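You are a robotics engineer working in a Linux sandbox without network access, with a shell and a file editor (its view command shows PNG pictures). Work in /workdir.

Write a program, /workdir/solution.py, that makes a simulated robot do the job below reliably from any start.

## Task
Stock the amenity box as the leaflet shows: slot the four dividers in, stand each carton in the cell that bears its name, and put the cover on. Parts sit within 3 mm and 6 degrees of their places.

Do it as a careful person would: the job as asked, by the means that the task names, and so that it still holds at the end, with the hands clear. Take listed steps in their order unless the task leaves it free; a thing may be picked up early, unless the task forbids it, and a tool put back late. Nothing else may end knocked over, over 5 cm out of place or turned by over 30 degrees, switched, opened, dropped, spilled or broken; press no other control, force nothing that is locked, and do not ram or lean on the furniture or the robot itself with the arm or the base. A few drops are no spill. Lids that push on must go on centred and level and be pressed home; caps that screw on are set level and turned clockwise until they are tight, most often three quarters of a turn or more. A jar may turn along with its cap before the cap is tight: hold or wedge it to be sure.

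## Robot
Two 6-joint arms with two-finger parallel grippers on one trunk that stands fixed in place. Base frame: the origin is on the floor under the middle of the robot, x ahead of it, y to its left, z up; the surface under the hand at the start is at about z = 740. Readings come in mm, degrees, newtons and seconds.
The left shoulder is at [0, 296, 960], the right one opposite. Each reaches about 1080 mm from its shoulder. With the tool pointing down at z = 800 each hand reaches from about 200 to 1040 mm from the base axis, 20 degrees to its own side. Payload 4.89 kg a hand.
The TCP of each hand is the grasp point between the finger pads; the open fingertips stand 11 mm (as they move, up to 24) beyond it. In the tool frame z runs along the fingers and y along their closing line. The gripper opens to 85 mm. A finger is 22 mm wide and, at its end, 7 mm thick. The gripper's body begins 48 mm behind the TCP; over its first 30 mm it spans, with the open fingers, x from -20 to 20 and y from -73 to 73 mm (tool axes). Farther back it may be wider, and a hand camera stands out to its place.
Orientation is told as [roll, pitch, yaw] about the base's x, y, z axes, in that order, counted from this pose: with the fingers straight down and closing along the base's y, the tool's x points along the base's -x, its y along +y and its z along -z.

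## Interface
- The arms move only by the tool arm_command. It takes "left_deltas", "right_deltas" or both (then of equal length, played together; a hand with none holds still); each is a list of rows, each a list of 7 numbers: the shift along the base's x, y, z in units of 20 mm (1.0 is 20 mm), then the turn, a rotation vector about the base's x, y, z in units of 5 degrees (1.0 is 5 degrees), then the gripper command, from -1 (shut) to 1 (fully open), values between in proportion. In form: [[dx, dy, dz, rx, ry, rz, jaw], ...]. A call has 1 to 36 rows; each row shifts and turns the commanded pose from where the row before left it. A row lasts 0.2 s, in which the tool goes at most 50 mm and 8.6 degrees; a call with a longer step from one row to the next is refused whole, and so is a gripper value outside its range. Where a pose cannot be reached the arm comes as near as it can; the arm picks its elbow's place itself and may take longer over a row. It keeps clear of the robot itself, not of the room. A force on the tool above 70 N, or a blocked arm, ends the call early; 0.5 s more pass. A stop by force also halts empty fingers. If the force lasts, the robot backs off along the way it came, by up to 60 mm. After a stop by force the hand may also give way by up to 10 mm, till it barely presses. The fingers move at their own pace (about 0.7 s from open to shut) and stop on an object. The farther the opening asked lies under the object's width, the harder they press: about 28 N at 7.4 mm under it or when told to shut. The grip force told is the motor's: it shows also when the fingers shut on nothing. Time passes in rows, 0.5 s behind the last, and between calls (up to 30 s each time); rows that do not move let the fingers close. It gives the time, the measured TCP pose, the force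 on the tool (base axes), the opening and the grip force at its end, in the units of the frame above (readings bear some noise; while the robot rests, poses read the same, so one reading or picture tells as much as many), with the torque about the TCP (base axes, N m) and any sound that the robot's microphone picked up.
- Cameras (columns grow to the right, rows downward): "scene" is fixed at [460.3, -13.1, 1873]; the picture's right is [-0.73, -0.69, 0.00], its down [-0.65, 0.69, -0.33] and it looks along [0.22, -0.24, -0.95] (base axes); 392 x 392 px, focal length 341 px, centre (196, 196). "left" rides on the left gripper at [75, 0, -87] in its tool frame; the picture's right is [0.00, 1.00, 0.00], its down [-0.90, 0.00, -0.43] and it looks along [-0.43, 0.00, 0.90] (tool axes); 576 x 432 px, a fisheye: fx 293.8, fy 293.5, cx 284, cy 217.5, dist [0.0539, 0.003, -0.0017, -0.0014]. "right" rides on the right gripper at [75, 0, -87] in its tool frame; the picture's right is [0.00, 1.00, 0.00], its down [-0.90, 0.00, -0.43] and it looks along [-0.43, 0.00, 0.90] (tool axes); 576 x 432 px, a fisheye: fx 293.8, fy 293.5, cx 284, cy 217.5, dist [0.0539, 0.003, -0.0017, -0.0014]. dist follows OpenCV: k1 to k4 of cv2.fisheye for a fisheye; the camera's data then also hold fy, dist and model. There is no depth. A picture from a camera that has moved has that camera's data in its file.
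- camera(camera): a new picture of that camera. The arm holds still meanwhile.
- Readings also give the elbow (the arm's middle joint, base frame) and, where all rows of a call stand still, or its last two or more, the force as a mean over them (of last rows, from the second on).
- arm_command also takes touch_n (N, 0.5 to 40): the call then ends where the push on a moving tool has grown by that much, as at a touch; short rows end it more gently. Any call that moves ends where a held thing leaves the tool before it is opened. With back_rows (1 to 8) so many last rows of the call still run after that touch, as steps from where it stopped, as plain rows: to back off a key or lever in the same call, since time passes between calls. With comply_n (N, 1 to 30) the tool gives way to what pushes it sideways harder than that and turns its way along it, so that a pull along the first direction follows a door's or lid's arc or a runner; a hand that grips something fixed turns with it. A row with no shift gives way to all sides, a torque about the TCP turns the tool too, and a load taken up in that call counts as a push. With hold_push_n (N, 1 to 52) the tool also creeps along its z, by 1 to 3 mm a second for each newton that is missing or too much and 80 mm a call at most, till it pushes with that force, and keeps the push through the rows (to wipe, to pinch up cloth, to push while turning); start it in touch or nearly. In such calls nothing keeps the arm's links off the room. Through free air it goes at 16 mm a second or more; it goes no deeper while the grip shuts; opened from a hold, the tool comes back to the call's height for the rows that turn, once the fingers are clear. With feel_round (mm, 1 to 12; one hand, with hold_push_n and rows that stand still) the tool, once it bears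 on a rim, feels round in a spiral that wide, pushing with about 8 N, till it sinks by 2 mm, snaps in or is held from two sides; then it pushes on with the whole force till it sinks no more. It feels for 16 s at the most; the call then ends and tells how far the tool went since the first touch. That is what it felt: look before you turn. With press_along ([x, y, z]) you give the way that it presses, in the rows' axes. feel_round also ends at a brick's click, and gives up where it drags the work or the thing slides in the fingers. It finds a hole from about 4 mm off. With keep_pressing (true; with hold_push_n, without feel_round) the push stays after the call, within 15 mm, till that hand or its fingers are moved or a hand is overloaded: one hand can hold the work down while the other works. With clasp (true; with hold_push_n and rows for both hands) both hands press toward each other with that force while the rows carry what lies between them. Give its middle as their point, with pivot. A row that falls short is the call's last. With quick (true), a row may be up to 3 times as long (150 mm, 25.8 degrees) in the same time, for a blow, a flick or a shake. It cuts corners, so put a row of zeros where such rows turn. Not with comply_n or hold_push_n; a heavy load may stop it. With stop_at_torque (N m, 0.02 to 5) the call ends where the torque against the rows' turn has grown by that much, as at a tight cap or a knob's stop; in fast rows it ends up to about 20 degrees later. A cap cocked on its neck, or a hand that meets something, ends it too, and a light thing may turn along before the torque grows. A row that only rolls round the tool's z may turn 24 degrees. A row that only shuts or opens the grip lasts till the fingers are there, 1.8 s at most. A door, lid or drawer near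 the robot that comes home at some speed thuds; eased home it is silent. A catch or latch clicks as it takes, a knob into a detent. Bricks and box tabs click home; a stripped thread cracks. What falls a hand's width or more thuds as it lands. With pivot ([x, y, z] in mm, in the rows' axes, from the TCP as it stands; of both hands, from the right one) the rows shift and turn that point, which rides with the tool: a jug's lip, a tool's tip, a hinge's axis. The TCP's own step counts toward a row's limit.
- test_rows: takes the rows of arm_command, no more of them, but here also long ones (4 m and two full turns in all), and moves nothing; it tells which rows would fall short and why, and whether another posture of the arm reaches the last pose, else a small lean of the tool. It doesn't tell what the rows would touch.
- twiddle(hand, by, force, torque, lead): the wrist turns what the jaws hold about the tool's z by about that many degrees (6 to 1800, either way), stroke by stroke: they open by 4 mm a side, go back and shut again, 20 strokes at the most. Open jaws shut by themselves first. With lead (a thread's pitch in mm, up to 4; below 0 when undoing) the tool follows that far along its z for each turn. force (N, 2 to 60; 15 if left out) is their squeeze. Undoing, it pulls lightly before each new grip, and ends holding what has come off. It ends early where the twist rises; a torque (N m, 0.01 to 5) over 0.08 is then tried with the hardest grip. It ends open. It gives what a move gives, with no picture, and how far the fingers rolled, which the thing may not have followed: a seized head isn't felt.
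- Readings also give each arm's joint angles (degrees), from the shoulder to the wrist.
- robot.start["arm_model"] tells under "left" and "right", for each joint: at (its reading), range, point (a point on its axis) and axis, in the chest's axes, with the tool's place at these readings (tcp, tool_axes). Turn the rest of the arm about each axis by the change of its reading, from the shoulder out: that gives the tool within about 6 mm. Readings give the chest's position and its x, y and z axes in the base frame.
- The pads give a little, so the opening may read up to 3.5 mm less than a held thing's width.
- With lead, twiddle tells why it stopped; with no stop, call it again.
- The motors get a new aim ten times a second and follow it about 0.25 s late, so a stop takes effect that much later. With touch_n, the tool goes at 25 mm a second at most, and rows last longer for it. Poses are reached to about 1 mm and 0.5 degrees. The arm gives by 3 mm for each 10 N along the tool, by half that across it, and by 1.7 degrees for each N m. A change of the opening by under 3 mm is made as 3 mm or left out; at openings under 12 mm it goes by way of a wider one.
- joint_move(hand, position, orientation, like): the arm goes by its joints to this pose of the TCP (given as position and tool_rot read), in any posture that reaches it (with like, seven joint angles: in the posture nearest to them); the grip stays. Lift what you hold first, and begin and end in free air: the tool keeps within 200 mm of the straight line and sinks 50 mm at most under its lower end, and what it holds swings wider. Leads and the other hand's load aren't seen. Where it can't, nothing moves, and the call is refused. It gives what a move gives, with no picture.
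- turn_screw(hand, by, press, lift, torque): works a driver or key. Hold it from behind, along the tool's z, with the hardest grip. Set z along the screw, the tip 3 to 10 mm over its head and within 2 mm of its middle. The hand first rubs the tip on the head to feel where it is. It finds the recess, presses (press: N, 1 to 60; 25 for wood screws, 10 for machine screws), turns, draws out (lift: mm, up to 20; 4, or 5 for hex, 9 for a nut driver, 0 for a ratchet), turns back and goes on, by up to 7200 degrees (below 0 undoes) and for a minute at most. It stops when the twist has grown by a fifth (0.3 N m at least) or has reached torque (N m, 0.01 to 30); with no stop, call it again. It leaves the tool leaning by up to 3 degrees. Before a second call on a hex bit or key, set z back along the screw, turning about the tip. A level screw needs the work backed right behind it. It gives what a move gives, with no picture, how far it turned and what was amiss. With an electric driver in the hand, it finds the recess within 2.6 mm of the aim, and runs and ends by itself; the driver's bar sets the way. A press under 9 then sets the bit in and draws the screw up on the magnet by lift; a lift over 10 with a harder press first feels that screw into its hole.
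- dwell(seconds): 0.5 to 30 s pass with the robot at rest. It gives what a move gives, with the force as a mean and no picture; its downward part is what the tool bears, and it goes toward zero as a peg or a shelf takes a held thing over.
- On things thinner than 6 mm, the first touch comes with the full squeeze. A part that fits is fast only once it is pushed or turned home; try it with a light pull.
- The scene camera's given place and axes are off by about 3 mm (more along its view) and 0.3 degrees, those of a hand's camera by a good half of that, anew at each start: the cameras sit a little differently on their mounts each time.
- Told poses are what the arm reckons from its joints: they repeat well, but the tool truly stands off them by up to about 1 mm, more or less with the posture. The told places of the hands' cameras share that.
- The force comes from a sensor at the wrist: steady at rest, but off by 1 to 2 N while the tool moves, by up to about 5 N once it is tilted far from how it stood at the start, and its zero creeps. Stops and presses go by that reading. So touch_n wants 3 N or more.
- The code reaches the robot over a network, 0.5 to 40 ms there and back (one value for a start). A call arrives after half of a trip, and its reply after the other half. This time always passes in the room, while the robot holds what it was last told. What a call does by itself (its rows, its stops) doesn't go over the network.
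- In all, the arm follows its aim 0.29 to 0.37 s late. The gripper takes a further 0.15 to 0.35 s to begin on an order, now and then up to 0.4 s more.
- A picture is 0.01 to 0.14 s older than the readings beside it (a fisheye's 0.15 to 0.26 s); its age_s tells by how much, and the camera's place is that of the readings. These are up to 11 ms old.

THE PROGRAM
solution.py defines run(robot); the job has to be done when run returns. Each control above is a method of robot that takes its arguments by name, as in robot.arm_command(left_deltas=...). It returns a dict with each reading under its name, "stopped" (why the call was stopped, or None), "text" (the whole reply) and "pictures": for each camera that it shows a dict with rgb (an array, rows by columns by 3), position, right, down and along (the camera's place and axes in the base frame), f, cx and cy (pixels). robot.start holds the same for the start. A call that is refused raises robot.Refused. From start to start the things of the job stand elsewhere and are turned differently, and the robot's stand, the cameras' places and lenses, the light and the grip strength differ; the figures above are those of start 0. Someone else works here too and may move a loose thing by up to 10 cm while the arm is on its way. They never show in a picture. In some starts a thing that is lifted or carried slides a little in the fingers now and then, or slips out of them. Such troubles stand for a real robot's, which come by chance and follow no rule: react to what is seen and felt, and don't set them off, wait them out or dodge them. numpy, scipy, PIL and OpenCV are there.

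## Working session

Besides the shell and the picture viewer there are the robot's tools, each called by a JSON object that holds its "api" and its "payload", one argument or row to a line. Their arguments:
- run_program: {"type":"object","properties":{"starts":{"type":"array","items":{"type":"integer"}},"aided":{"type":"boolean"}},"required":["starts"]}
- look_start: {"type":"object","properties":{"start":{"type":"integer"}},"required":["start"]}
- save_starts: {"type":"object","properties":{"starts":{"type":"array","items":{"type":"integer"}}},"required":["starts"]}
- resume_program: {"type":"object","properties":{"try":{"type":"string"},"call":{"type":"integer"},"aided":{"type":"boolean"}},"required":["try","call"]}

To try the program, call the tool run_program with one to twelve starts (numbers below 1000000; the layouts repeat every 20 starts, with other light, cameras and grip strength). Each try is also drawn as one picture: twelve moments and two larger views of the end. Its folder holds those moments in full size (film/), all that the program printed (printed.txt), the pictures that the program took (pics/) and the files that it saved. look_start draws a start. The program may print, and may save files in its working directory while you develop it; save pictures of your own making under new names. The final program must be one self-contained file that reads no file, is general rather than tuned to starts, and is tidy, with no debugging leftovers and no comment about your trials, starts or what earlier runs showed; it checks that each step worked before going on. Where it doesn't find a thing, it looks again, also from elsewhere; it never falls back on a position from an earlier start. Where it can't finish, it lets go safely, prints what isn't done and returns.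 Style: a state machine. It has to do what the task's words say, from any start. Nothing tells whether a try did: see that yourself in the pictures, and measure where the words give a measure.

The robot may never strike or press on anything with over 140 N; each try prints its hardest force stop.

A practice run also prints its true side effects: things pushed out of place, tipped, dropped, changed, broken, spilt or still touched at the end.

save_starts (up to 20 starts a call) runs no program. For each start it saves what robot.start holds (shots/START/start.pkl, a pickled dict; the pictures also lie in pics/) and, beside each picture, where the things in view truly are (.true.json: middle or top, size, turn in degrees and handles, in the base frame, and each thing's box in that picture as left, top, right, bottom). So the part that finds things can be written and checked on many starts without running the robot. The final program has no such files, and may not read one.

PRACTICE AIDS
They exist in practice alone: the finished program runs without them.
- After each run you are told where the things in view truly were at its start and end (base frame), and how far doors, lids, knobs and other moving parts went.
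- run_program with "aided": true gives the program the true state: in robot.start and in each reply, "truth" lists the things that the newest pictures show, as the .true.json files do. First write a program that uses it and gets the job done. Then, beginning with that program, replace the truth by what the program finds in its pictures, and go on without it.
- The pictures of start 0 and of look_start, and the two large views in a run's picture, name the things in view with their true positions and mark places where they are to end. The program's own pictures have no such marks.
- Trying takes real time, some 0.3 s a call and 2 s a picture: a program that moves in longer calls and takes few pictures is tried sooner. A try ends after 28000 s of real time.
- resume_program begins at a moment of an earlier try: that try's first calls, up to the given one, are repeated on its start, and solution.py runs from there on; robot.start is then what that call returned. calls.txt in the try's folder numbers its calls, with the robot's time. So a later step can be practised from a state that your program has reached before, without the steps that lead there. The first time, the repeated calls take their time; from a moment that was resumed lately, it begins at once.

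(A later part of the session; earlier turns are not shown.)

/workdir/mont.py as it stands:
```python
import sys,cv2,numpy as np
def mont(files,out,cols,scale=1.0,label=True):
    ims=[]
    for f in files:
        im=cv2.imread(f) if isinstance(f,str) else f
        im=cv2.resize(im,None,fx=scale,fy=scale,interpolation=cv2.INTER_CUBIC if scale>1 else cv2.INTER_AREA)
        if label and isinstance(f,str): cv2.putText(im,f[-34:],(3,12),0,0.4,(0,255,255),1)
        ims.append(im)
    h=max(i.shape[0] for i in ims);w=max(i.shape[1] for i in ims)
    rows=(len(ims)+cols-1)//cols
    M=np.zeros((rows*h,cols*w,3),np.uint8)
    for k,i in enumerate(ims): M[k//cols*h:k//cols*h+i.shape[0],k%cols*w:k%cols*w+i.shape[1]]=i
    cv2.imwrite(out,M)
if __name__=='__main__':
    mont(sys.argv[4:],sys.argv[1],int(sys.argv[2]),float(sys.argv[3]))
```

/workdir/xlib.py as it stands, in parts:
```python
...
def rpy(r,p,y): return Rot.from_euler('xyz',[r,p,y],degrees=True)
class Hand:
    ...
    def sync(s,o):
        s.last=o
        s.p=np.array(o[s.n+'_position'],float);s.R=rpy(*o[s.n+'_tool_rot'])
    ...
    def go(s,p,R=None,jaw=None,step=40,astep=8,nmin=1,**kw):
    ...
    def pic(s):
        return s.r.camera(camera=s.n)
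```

```bash
cd /workdir; ls runs/002_start0 runs/002_start0/*/; head -40 runs/002_start0/printed.txt; head -20 runs/002_start0/calls.txt
```

```text
runs/002_start0:
calls.txt
film
film.png
pics
printed.txt
solution.py

runs/002_start0/film/:
00_0s.png
01_6s.png
02_12s.png
03_12s.png
04_18s.png
05_26s.png
06_32s.png
07_37s.png
08_45s.png
09_45s.png
10_51s.png
11_51s.png

runs/002_start0/pics/:
000_left.json
000_left.png
000_right.json
000_right.png
000_scene.json
000_scene.png
004_right.json
004_right.png
006_right.json
006_right.png
008_right.json
008_right.png
011_right.json
011_right.png
013_right.json
013_right.png
017_right.json
017_right.png
019_right.json
019_right.png
021_right.json
021_right.png
023_right.json
023_right.png
026_right.json
026_right.png
028_right.json
028_right.png
030_right.json
030_right.png
033_right.json
033_right.png
035_right.json
035_right.png
038_right.json
038_right.png
041_left.json
041_left.png
043_left.json
043_left.png
046_left.json
046_left.png
048_left.json
048_left.png
050_left.json
050_left.png
053_left.json
053_left.png
dict_keys(['stopped', 'text', 't', 'left_position', 'left_tool_rot', 'left_wrist_force', 'left_ft_torque', 'left_width', 'left_gripper_force', 'left_joint angles', 'left_elbow', 'right_position', 'right_tool_rot', 'right_wrist_force', 'right_ft_torque', 'right_width', 'right_gripper_force', 'right_joint angles', 'right_elbow', 'chest position', 'chest axes', 'truth', 'pictures', 'arm_model'])
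left go [ 600  300 1050] [0. 0. 0.] -> [600.0, 300.3, 1049.9] [-0.2, 0.1, 0.0] F [0.0, -0.2, 0.0] w 85.2 0.1 t 2.1 None []
t: 2.1
left_position: [600.0, 300.3, 1049.9]
left_tool_rot: [-0.2, 0.1, 0.0]
left_wrist_force: [0.0, -0.2, 0.0]
left_ft_torque: [0.02, 0.01, 0.01]
left_width: 85.2
left_gripper_force: 0.1
left_joint angles: [-1.6, 7.4, 0.0, 95.7, 103.1, 89.8, -1.6]
left_elbow: [115.0, 415.1, 1380.9]
right_position: [500.2, -387.4, 1009.7]
right_tool_rot: [0.0, 0.0, 0.0]
right_wrist_force: [-0.2, 0.3, 0.0]
right_ft_torque: [-0.03, -0.03, -0.01]
right_width: 85.2
right_gripper_force: 0.2
right_joint angles: [-13.5, -6.6, 0.0, 116.1, 109.4, 90.0, -13.4]
right_elbow: [14.1, -402.1, 1381.9]
left joints allow a turn about the tool's z of: [170.0, -170.0]
chest position: [-0.1, 0.1, 959.9]
chest axes: [[1.0, 0.0001, 0.0], [-0.0001, 1.0, 0.0], [0.0, 0.0, 1.0]]
dict_keys(['stopped', 'text', 't', 'left_position', 'left_tool_rot', 'left_wrist_force', 'left_ft_torque', 'left_width', 'left_gripper_force', 'left_joint angles', 'left_elbow', 'right_position', 'right_tool_rot', 'right_wrist_force', 'right_ft_torque', 'right_width', 'right_gripper_force', 'right_joint angles', 'right_elbow', "left joints allow a turn about the tool's z of", 'chest position', 'chest axes', 'truth', 'pictures'])
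right go [ 760  -70 1000] [  0. -35.   0.] -> [759.9, -70.1, 999.6] [0.0, -34.6, -0.2] F [-2.0, 0.4, -1.2] w 85.2 0.2 t 5.8 None []
right go [ 820 -170  980] [  0. -35.   0.] -> [819.7, -169.0, 980.6] [-0.1, -35.2, 0.4] F [-2.8, 0.5, -1.3] w 85.2 0.1 t 7.9 None []
right go [820  30 980] [  0. -35.   0.] -> [820.2, 28.9, 979.5] [0.3, -35.4, -0.4] F [-2.2, 0.5, -0.9] w 85.2 0.2 t 10.4 None []
right go [ 830 -170  900] [  0. -35.   0.] -> [830.2, -169.7, 901.0] [-0.2, -35.1, 0.3] F [-2.6, 1.7, -1.3] w 85.2 0.1 t 12.5 None []
right go [830  30 900] [  0. -35.   0.] -> [830.0, 30.1, 900.1] [-0.1, -34.4, 0.0] F [-2.3, 0.1, -1.2] w 85.2 0.0 t 14.2 None []
taken
dict_keys(['stopped', 'text', 'taken', 'truth', 'pictures'])
right go [760 -70 950] [0. 0. 0.] -> [759.8, -69.2, 949.1] [0.0, -0.4, -0.1] F [0.1, 0.1, 0.1] w 85.2 0.1 t 16.7 None []
right go [786 -70 880] [0. 0. 0.] -> [786.3, -69.7, 880.5] [0.1, 0.2, 0.0] F [-0.3, 0.2, 0.1] w 85.2 0.1 t 17.7 None []
right go [ 786 -170  830] [0. 0. 0.] -> [785.9, -170.9, 829.8] [-0.1, -0.1, 0.0] F [0.1, 0.6, 0.3] w 85.2 0.0 t 19.0 None []
right go [786  30 830] [0. 0. 0.] -> [786.0, 30.9, 829.6] [-0.2, -0.1, 0.0] F [0.0, 0.0, -0.2] w 85.2 0.1 t 21.0 None []
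right go [800 -70 900] [ 0. 25.  0.] -> [796.2, -53.9, 888.0] [0.4, 20.6, 0.0] F [1.7, 0.1, 1.4] w 85.2 0.1 t 22.7 None []
right go [ 786 -170  830] [ 0.  0. 90.] -> [785.2, -170.3, 830.2] [-0.2, 0.1, 89.9] F [0.0, 0.5, -0.3] w 85.2 0.1 t 25.8 None []
right go [786 -70 830] [ 0.  0. 90.] -> [786.1, -71.4, 831.6] [-0.1, 0.1, 90.3] F [-0.7, 0.3, -0.1] w 85.2 0.1 t 27.9 None []
right go [786  30 830] [ 0.  0. 90.] -> [785.8, 30.9, 828.9] [0.1, 0.2, 89.7] F [-0.5, 0.2, 0.3] w 85.2 0.1 t 29.2 None []
right go [ 603 -120  900] [0. 0. 0.] -> [603.3, -120.2, 900.3] [0.1, -0.4, 0.2] F [-0.3, 0.6, 0.1] w 85.2 0.1 t 32.2 None []
right go [ 603 -300  830] [ 0.  0. 90.] -> [603.9, -300.4, 829.5] [0.2, -0.2, 89.8] F [-0.4, 0.4, 0.2] w 85.2 0.0 t 35.3 None []
1 2.1 s arm_command
2 5.8 s arm_command
3 5.8 s camera
4 7.9 s arm_command
5 7.9 s camera
6 10.4 s arm_command
7 10.5 s camera
8 12.5 s arm_command
9 12.5 s camera
10 14.2 s arm_command
11 14.2 s camera
12 16.7 s arm_command
13 17.7 s arm_command
14 17.7 s camera
15 19.0 s arm_command
16 19.0 s camera
17 21.0 s arm_command
18 21.0 s camera
19 22.7 s arm_command
20 22.7 s camera
```

```bash
cd /workdir; P=runs/002_start0/pics; python3 -c "
import cv2
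from mont import mont
P='$P/'
mont([cv2.imread(P+f'{n:03d}_right.png')[::-1,::-1].copy() for n in (4,6,8,11,13)],'v/a.png',2,1.6)
"; python3 mont.py v/b.png 2 1.6 $P/0{17,19,21,26,28,30}_right.png;  python3 mont.py v/c.png 2 1.6 $P/0{41,43,46,48,50,53}_left.png
```

```text
(no output)
```

View /workdir/v/a.png

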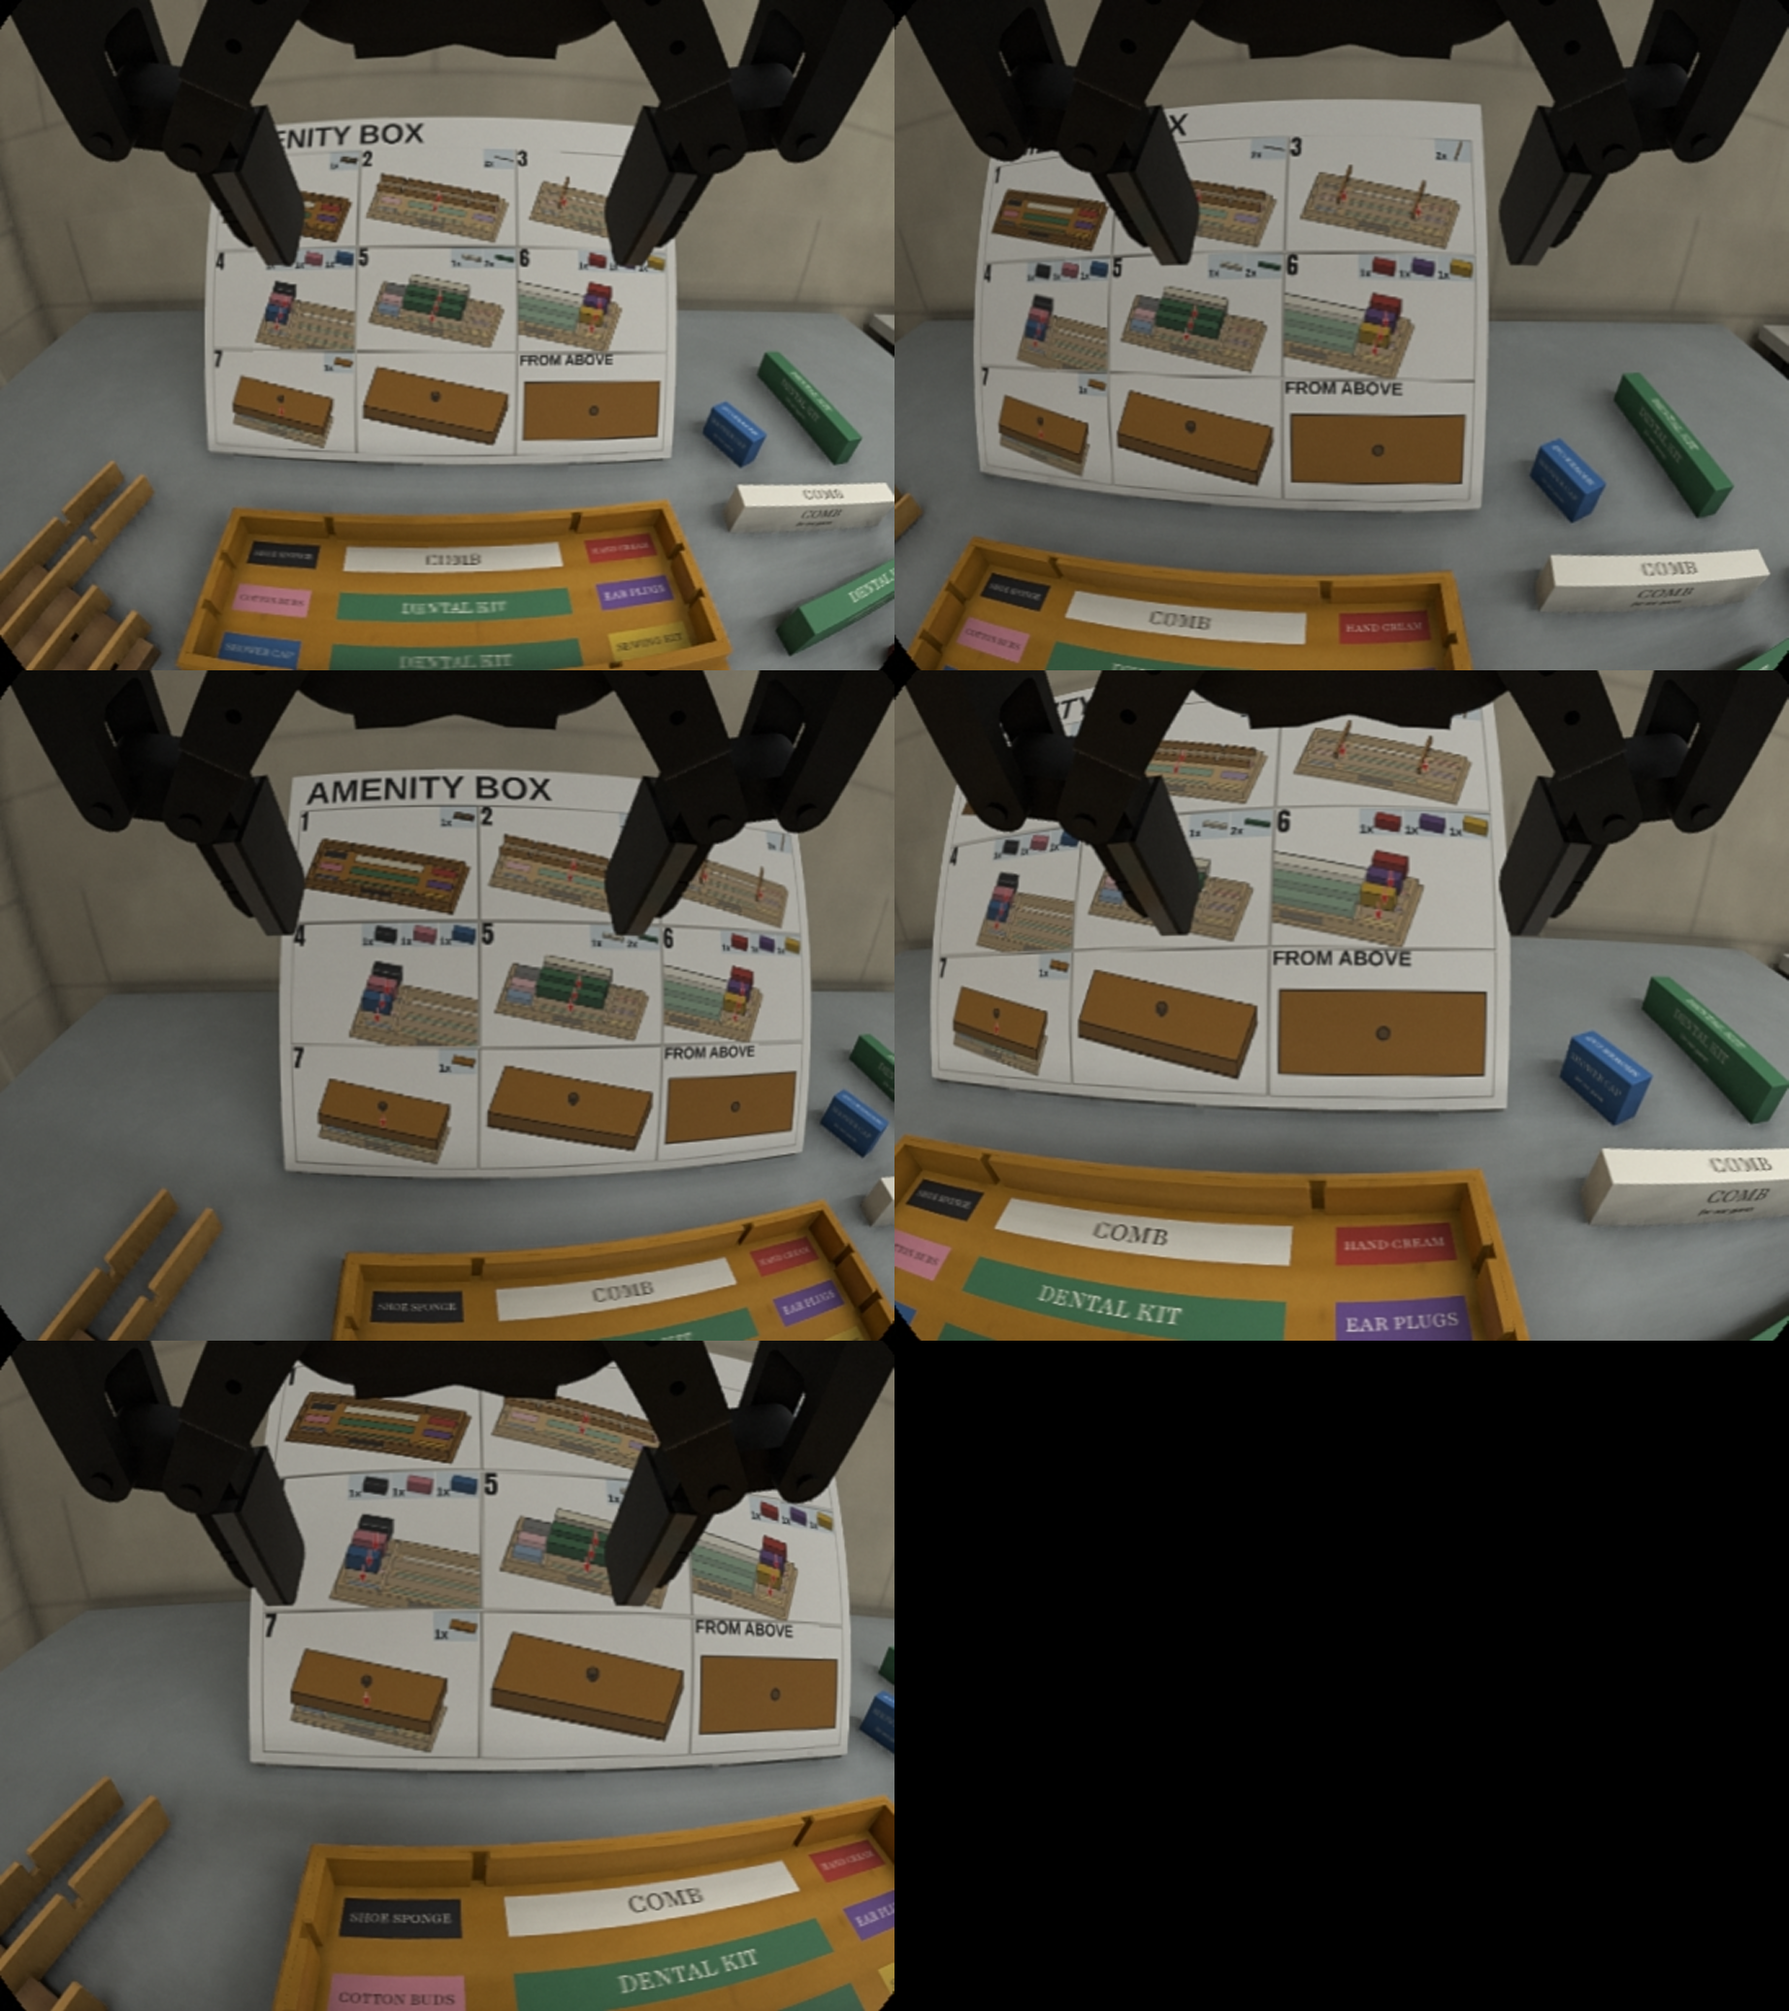

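View /workdir/v/b.png

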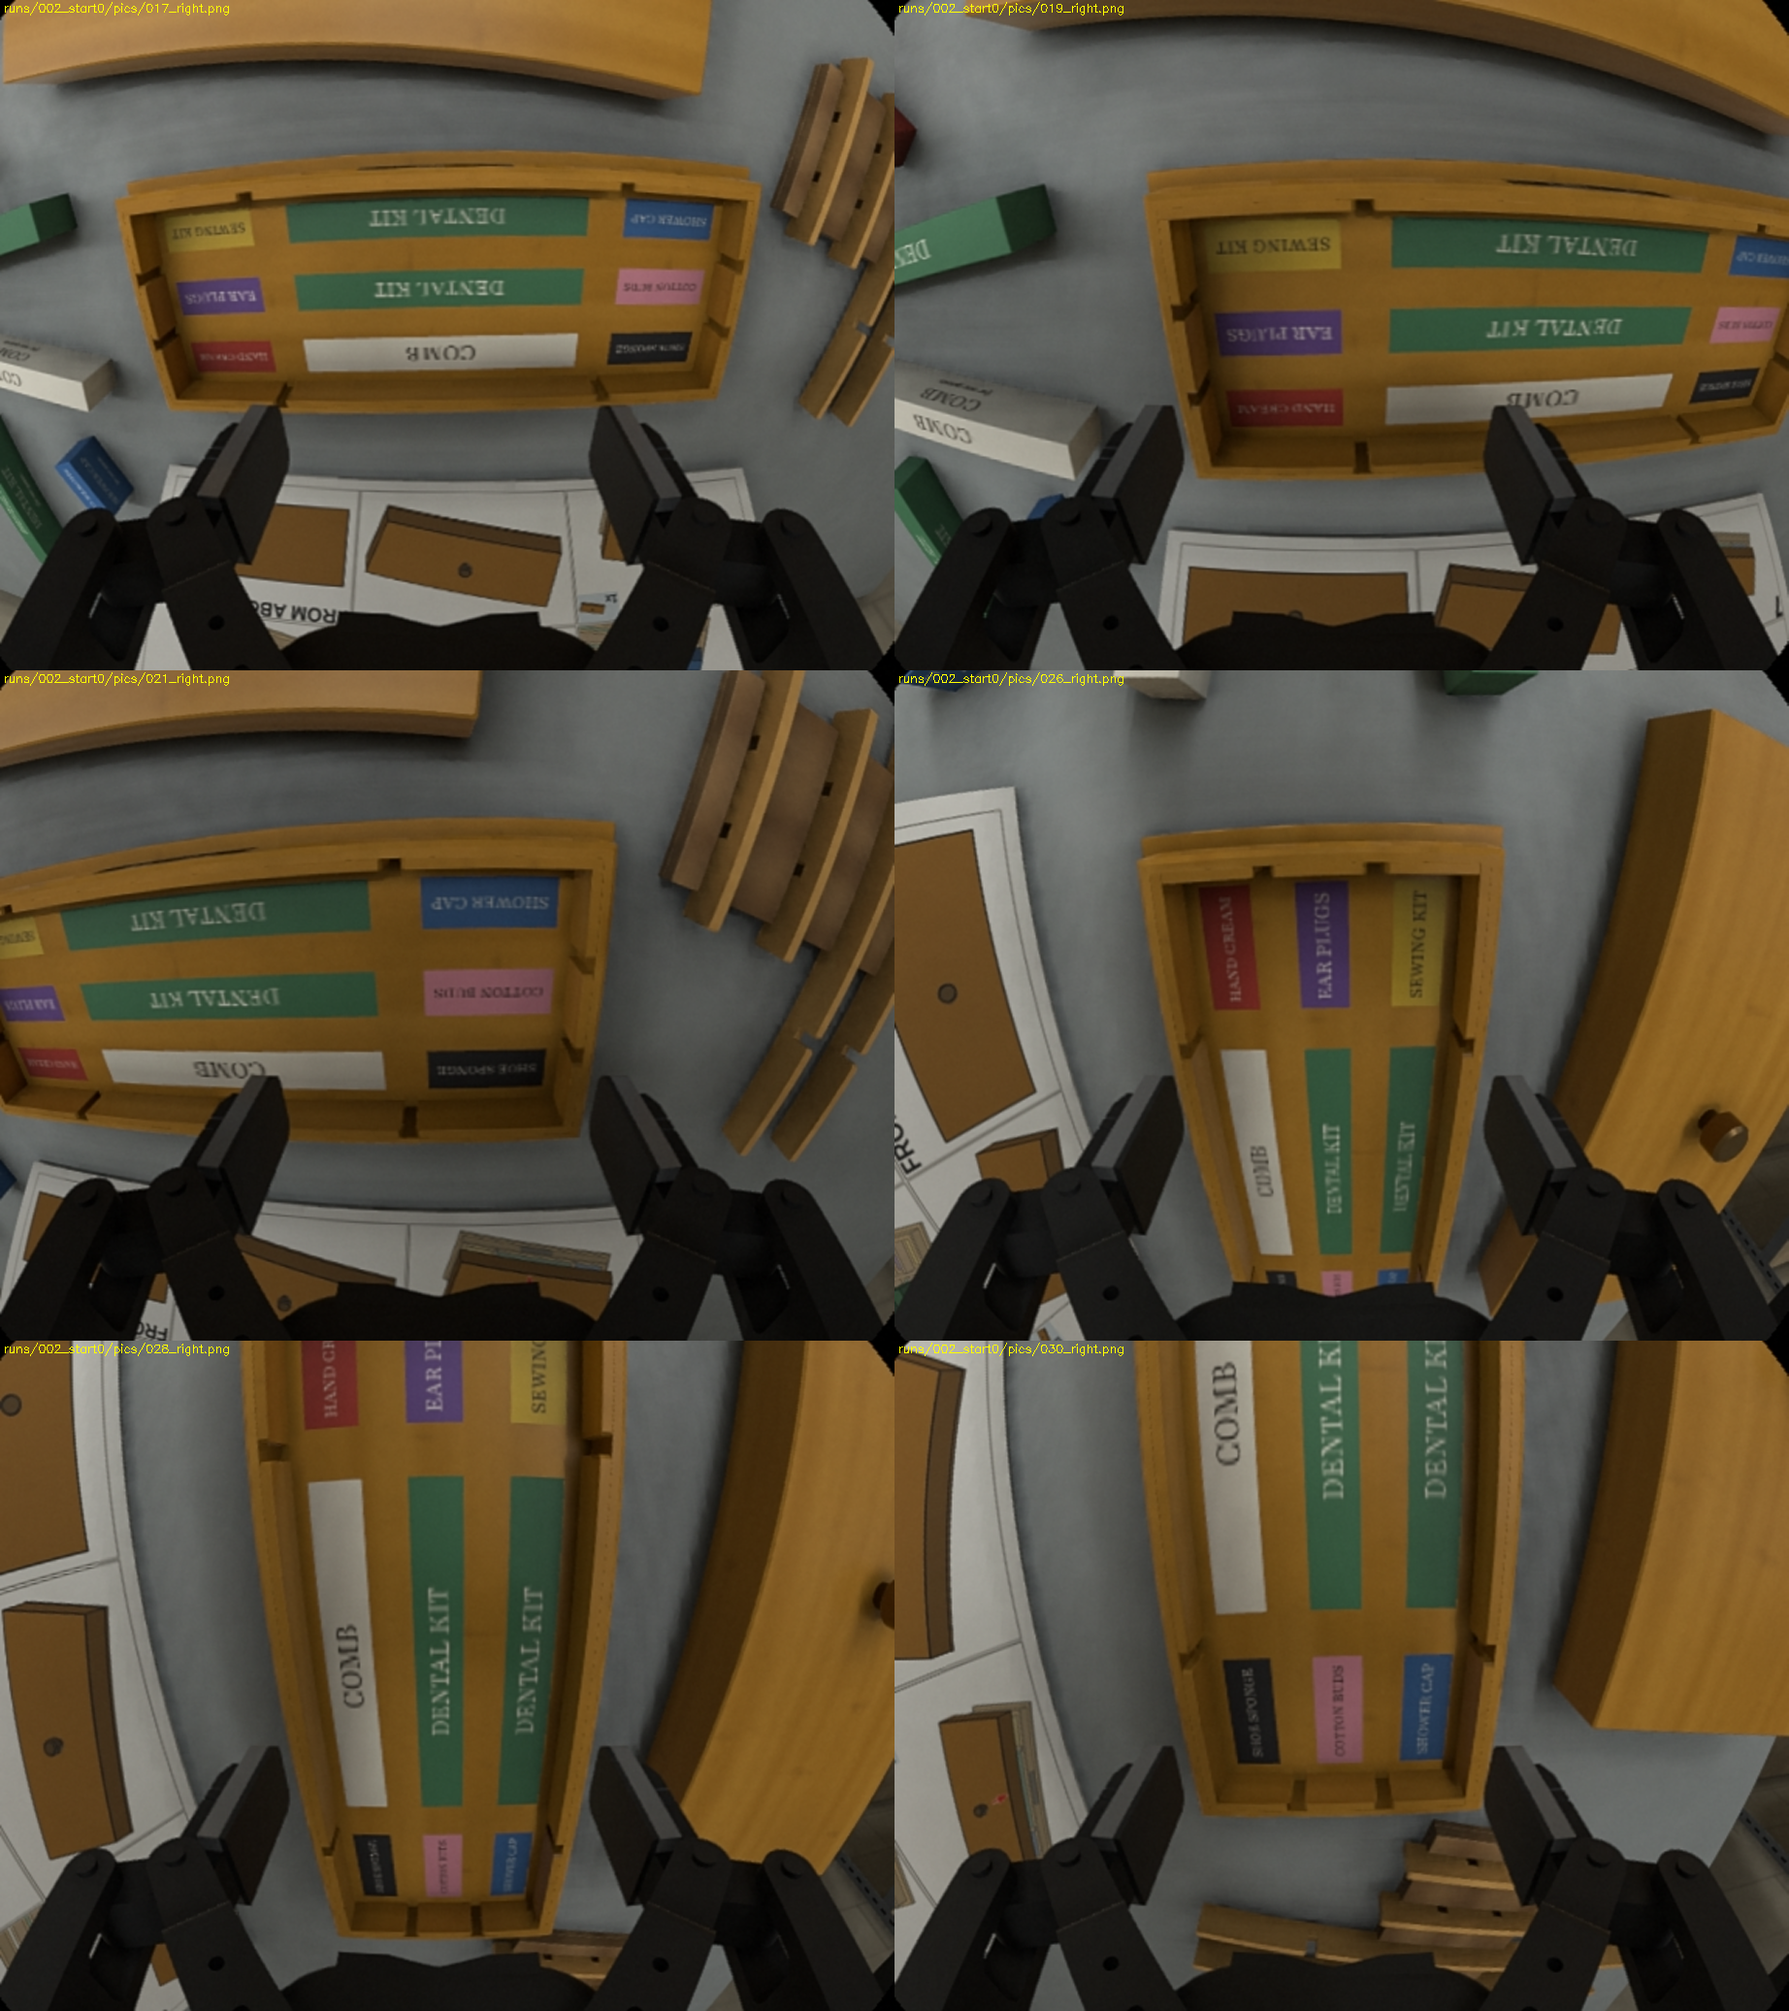

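View /workdir/v/c.png

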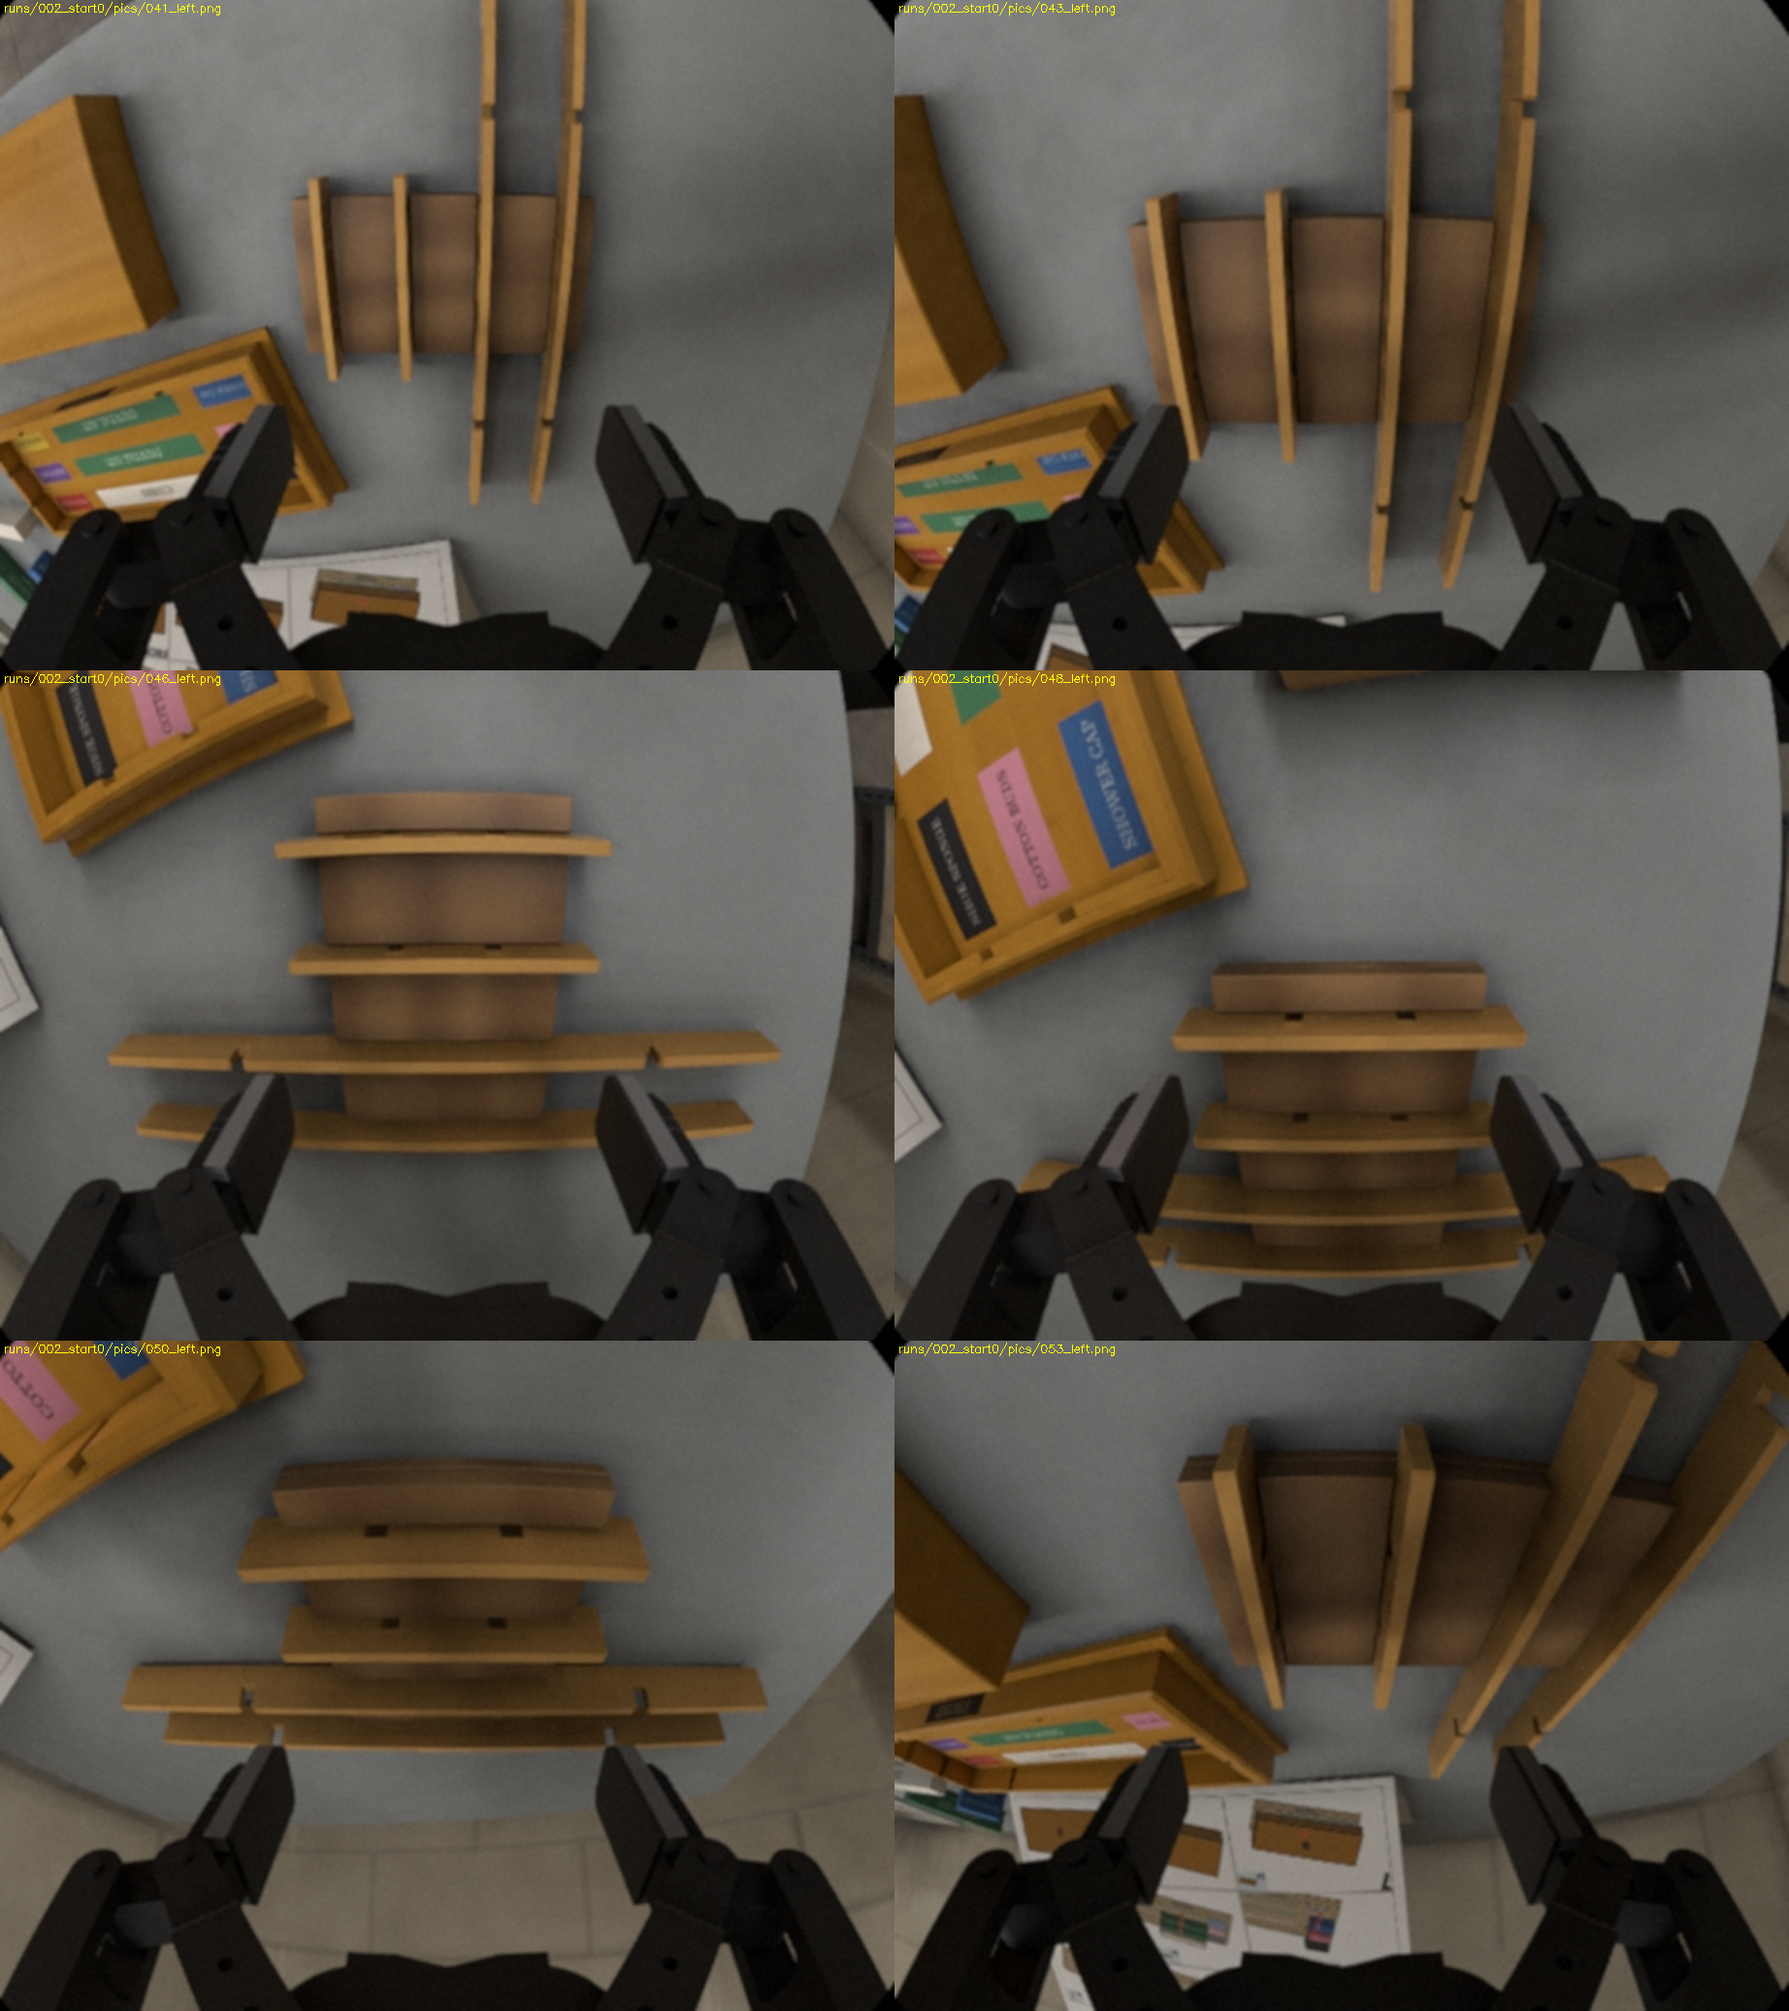

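```bash
cd /workdir; cat > cam.py <<'E'
import numpy as np, cv2, json
def load(path):
    d=json.load(open(path[:-4]+'.json')); d['rgb']=cv2.imread(path)[:,:,::-1].copy(); return d
def project(c,P):
    P=np.asarray(P,float); d=P-np.array(c['position'])
    x=d@np.array(c['right']);y=d@np.array(c['down']);z=d@np.array(c['along'])
    if 'dist' in c:
        r=np.hypot(x,y)+1e-9; th=np.arctan2(r,z); k=c['dist']; t2=th*th
        td=th*(1+t2*(k[0]+t2*(k[1]+t2*(k[2]+t2*k[3]))))
        return np.stack([c['cx']+c['f']*td*x/r,c['cy']+c['fy']*td*y/r],-1)
    return np.stack([c['cx']+c['f']*x/z,c['cy']+c['f']*y/z],-1)
def rect(c,cx,cy,yaw,z,xr,yr,res):
    u=np.arange(xr[0],xr[1],res);v=np.arange(yr[1],yr[0],-res)
    U,V=np.meshgrid(u,v);a=np.radians(yaw)
    P=np.stack([cx+U*np.cos(a)-V*np.sin(a),cy+U*np.sin(a)+V*np.cos(a),np.full_like(U,z)],-1)
    px=project(c,P).astype(np.float32)
    return cv2.remap(c['rgb'],px[...,0],px[...,1],cv2.INTER_CUBIC)
def grid(im,xr,yr,res,step=10):
    im=im.copy()
    for x in range(int(np.ceil(xr[0]/step))*step,int(xr[1]),step):
        X=int(round((x-xr[0])/res)); im[:8,X]=(0,255,255); im[-8:,X]=(0,255,255); cv2.putText(im,str(x),(X-10,20),0,0.35,(0,255,255),1)
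        for y in range(int(np.ceil(yr[0]/step))*step,int(yr[1]),step):
            Y=int(round((yr[1]-y)/res)); im[max(Y-1,0):Y+1,max(X-1,0):X+1]=(0,255,255)
    for y in range(int(np.ceil(yr[0]/step))*step,int(yr[1]),step):
        Y=int(round((yr[1]-y)/res)); cv2.putText(im,str(y),(2,Y+4),0,0.35,(0,255,255),1)
    return im
E
python3 -c "
from cam import *
P='runs/002_start0/pics/'
xr=(-180,180);yr=(-80,80);res=0.2
c=load(P+'017_right.png')
a=grid(rect(c,786,-70,-89,769,xr,yr,res),xr,yr,res)
b=grid(rect(c,786,-70,-89,745,xr,yr,res),xr,yr,res)
cv2.imwrite('v/a.png',np.clip(np.vstack([a,b])[:,:,::-1]*1.3,0,255))
"
```

```text
[ WARN:0@0.419] global loadsave.cpp:1063 imwrite_ Unsupported depth image for selected encoder is fallbacked to CV_8U.
```

View /workdir/v/a.png

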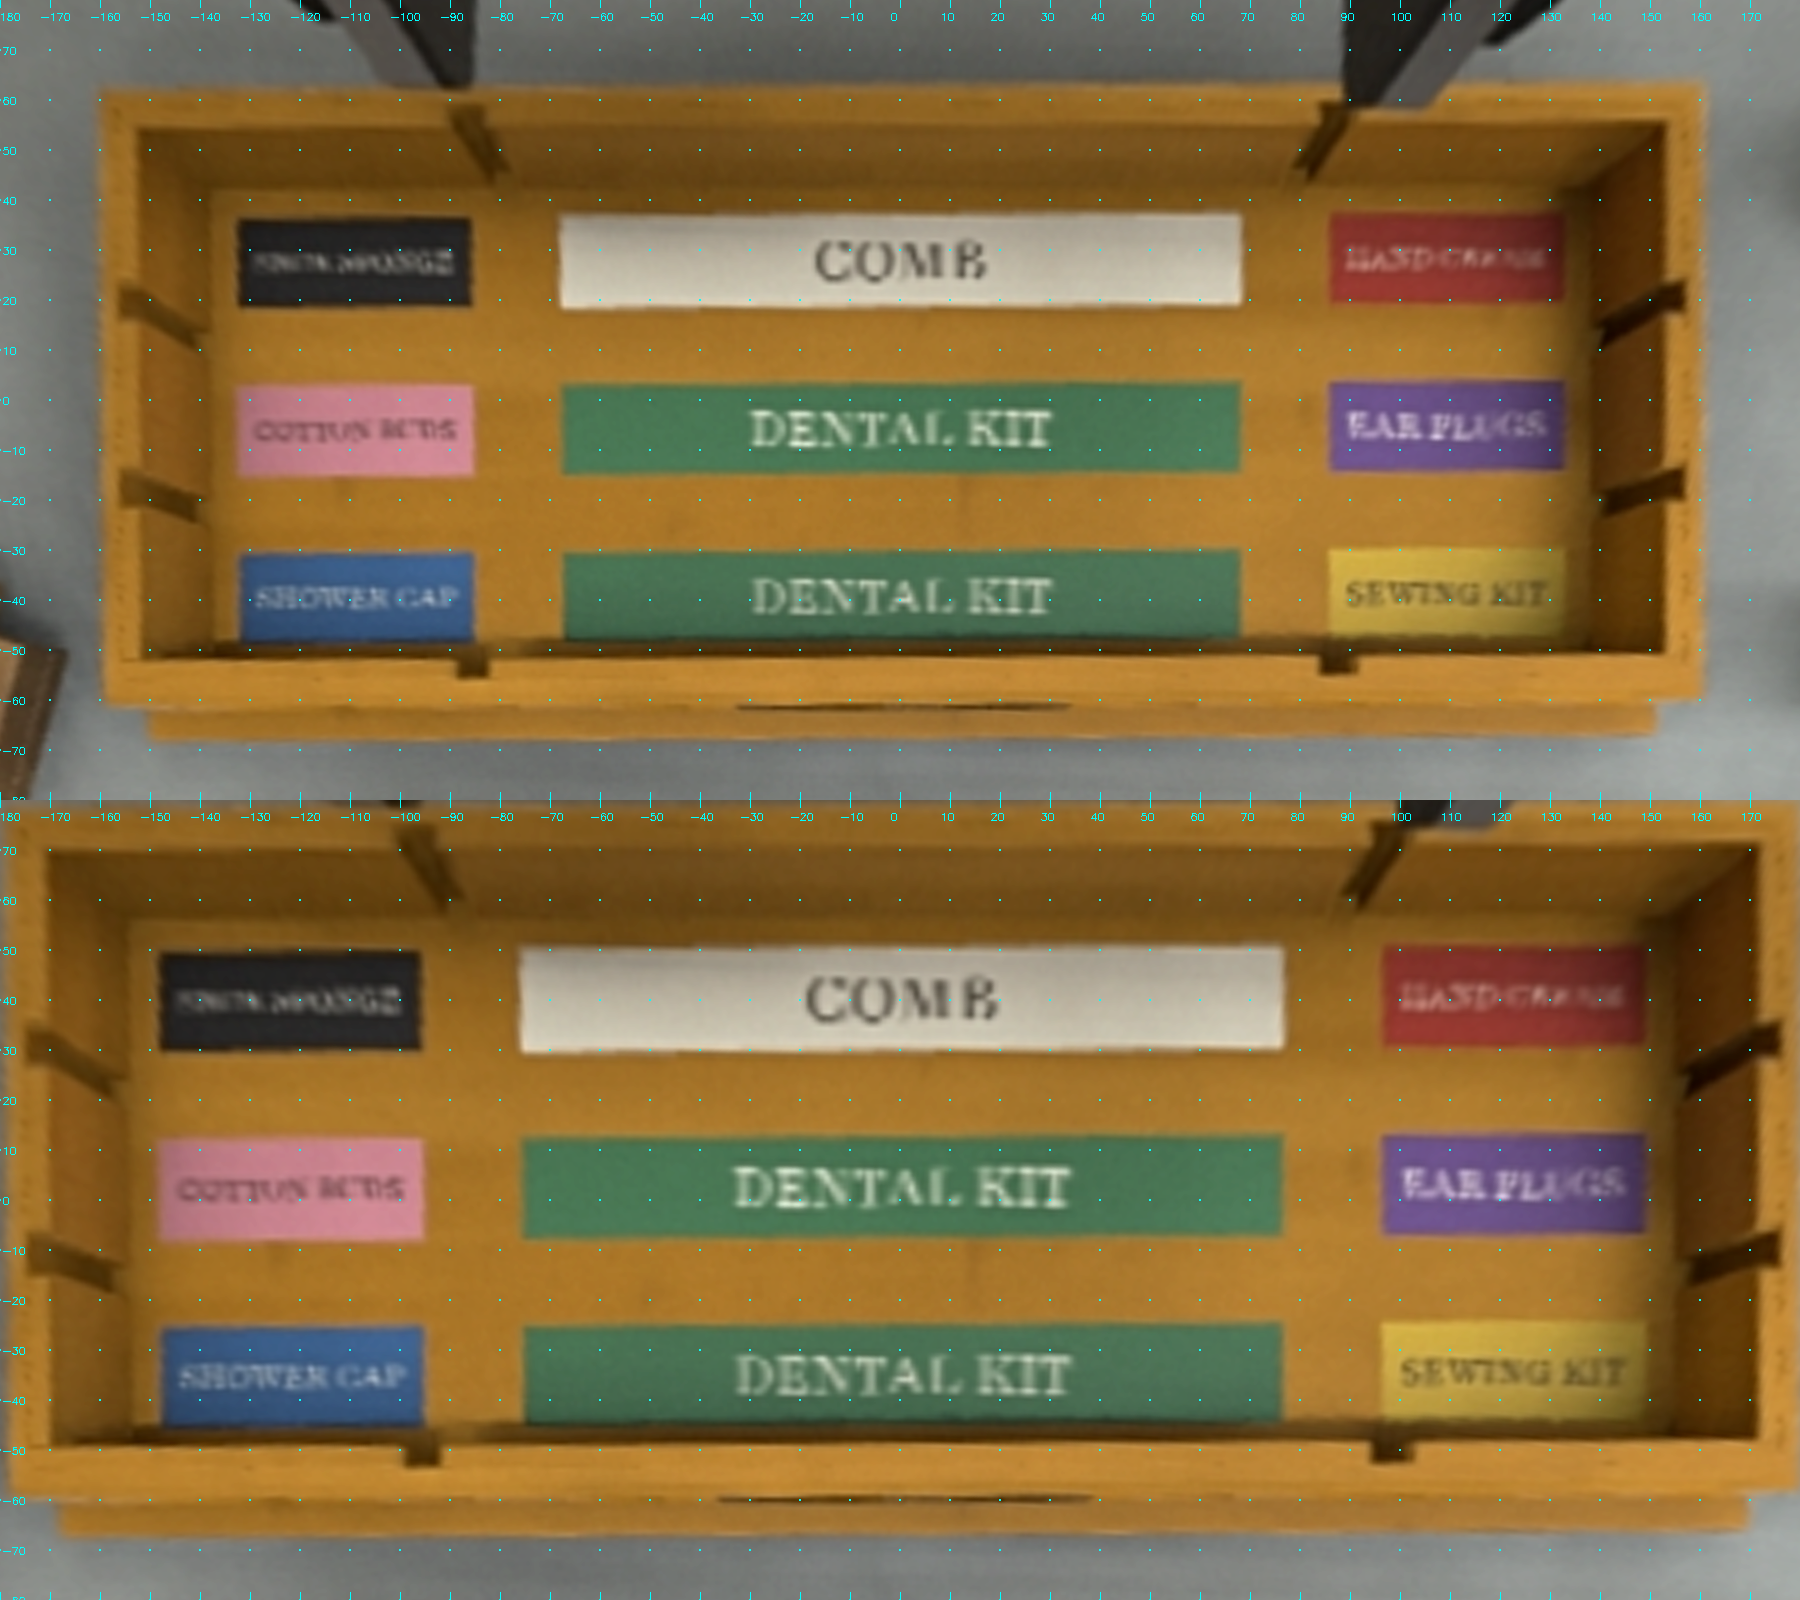

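```bash
cd /workdir; cat > x2.py <<'E'
import time
def run(robot):
    print(robot.start['truth'][:2])
    L=Hand(robot,'left');Rr=Hand(robot,'right')
    Rr.go([500,-500,1000],rpy(0,0,0))
    L.go([700,-50,950],rpy(0,0,-90),jaw=-0.5)
    L.go([786,-50,840],rpy(0,0,-90))
    def st(d,n=1,tag='',**kw):
        t=time.time()
        o=robot.arm_command(left_deltas=[[d[0]/20,d[1]/20,d[2]/20,d[3]/5,d[4]/5,d[5]/5,L.jaw]]*n,**kw)
        print(tag,d,n,o['left_position'],o['left_tool_rot'],o['left_wrist_force'],o['left_width'],o['t'],o['stopped'],o['left_joint angles'],round(time.time()-t,2))
        L.sync(o);return o
    for i in range(3): st([0]*6)
    for i in range(6): st([0.3,0,0,0,0,0])
    for i in range(6): st([-0.3,0,0,0,0,0])
    for i in range(6): st([0,0.3,0,0,0,0])
    for i in range(6): st([0,-0.3,0,0,0,0])
    for i in range(6): st([0,0,0,0,0,0.1])
    for i in range(6): st([0,0,0,0,0,-0.1])
    for i in range(6): st([0,0,-2,0,0,0])
    for i in range(3): st([0,0,2,0,0,0])
    st([0,0,-1,0,0,0],10); st([0]*6,5); st([0,0,1,0,0,0],10);st([0]*6,5)
    st([0,0,-10,0,0,0],1); st([0]*6,5); st([0,0,10,0,0,0],1);st([0]*6,5)
    L.go([600,100,900],rpy(0,0,0))
    L.go([540,150,800],rpy(0,0,0))
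    for j in (-1,-0.85,-0.5,-0.25,0,0.5,1):
        L.go([540,150,780],rpy(0,0,0),jaw=j); st([0]*6,4)
        o=st([0,0,-1.5,0,0,0],24,'touch',touch_n=4); st([0]*6,3)
        L.pic()
    print(o['text'])
    for p in ([1018,-324,790],[997,-355,790],[960,-355,790],[980,-355,790],[980,-355,880]):
        Rr.sync(o)
        print(p,robot.test_rows(right_deltas=[list((np.array(p)-Rr.p)/20)+[0,0,0,1]]))
E
cat xlib.py x2.py > solution.py
```

```text
(no output)
```

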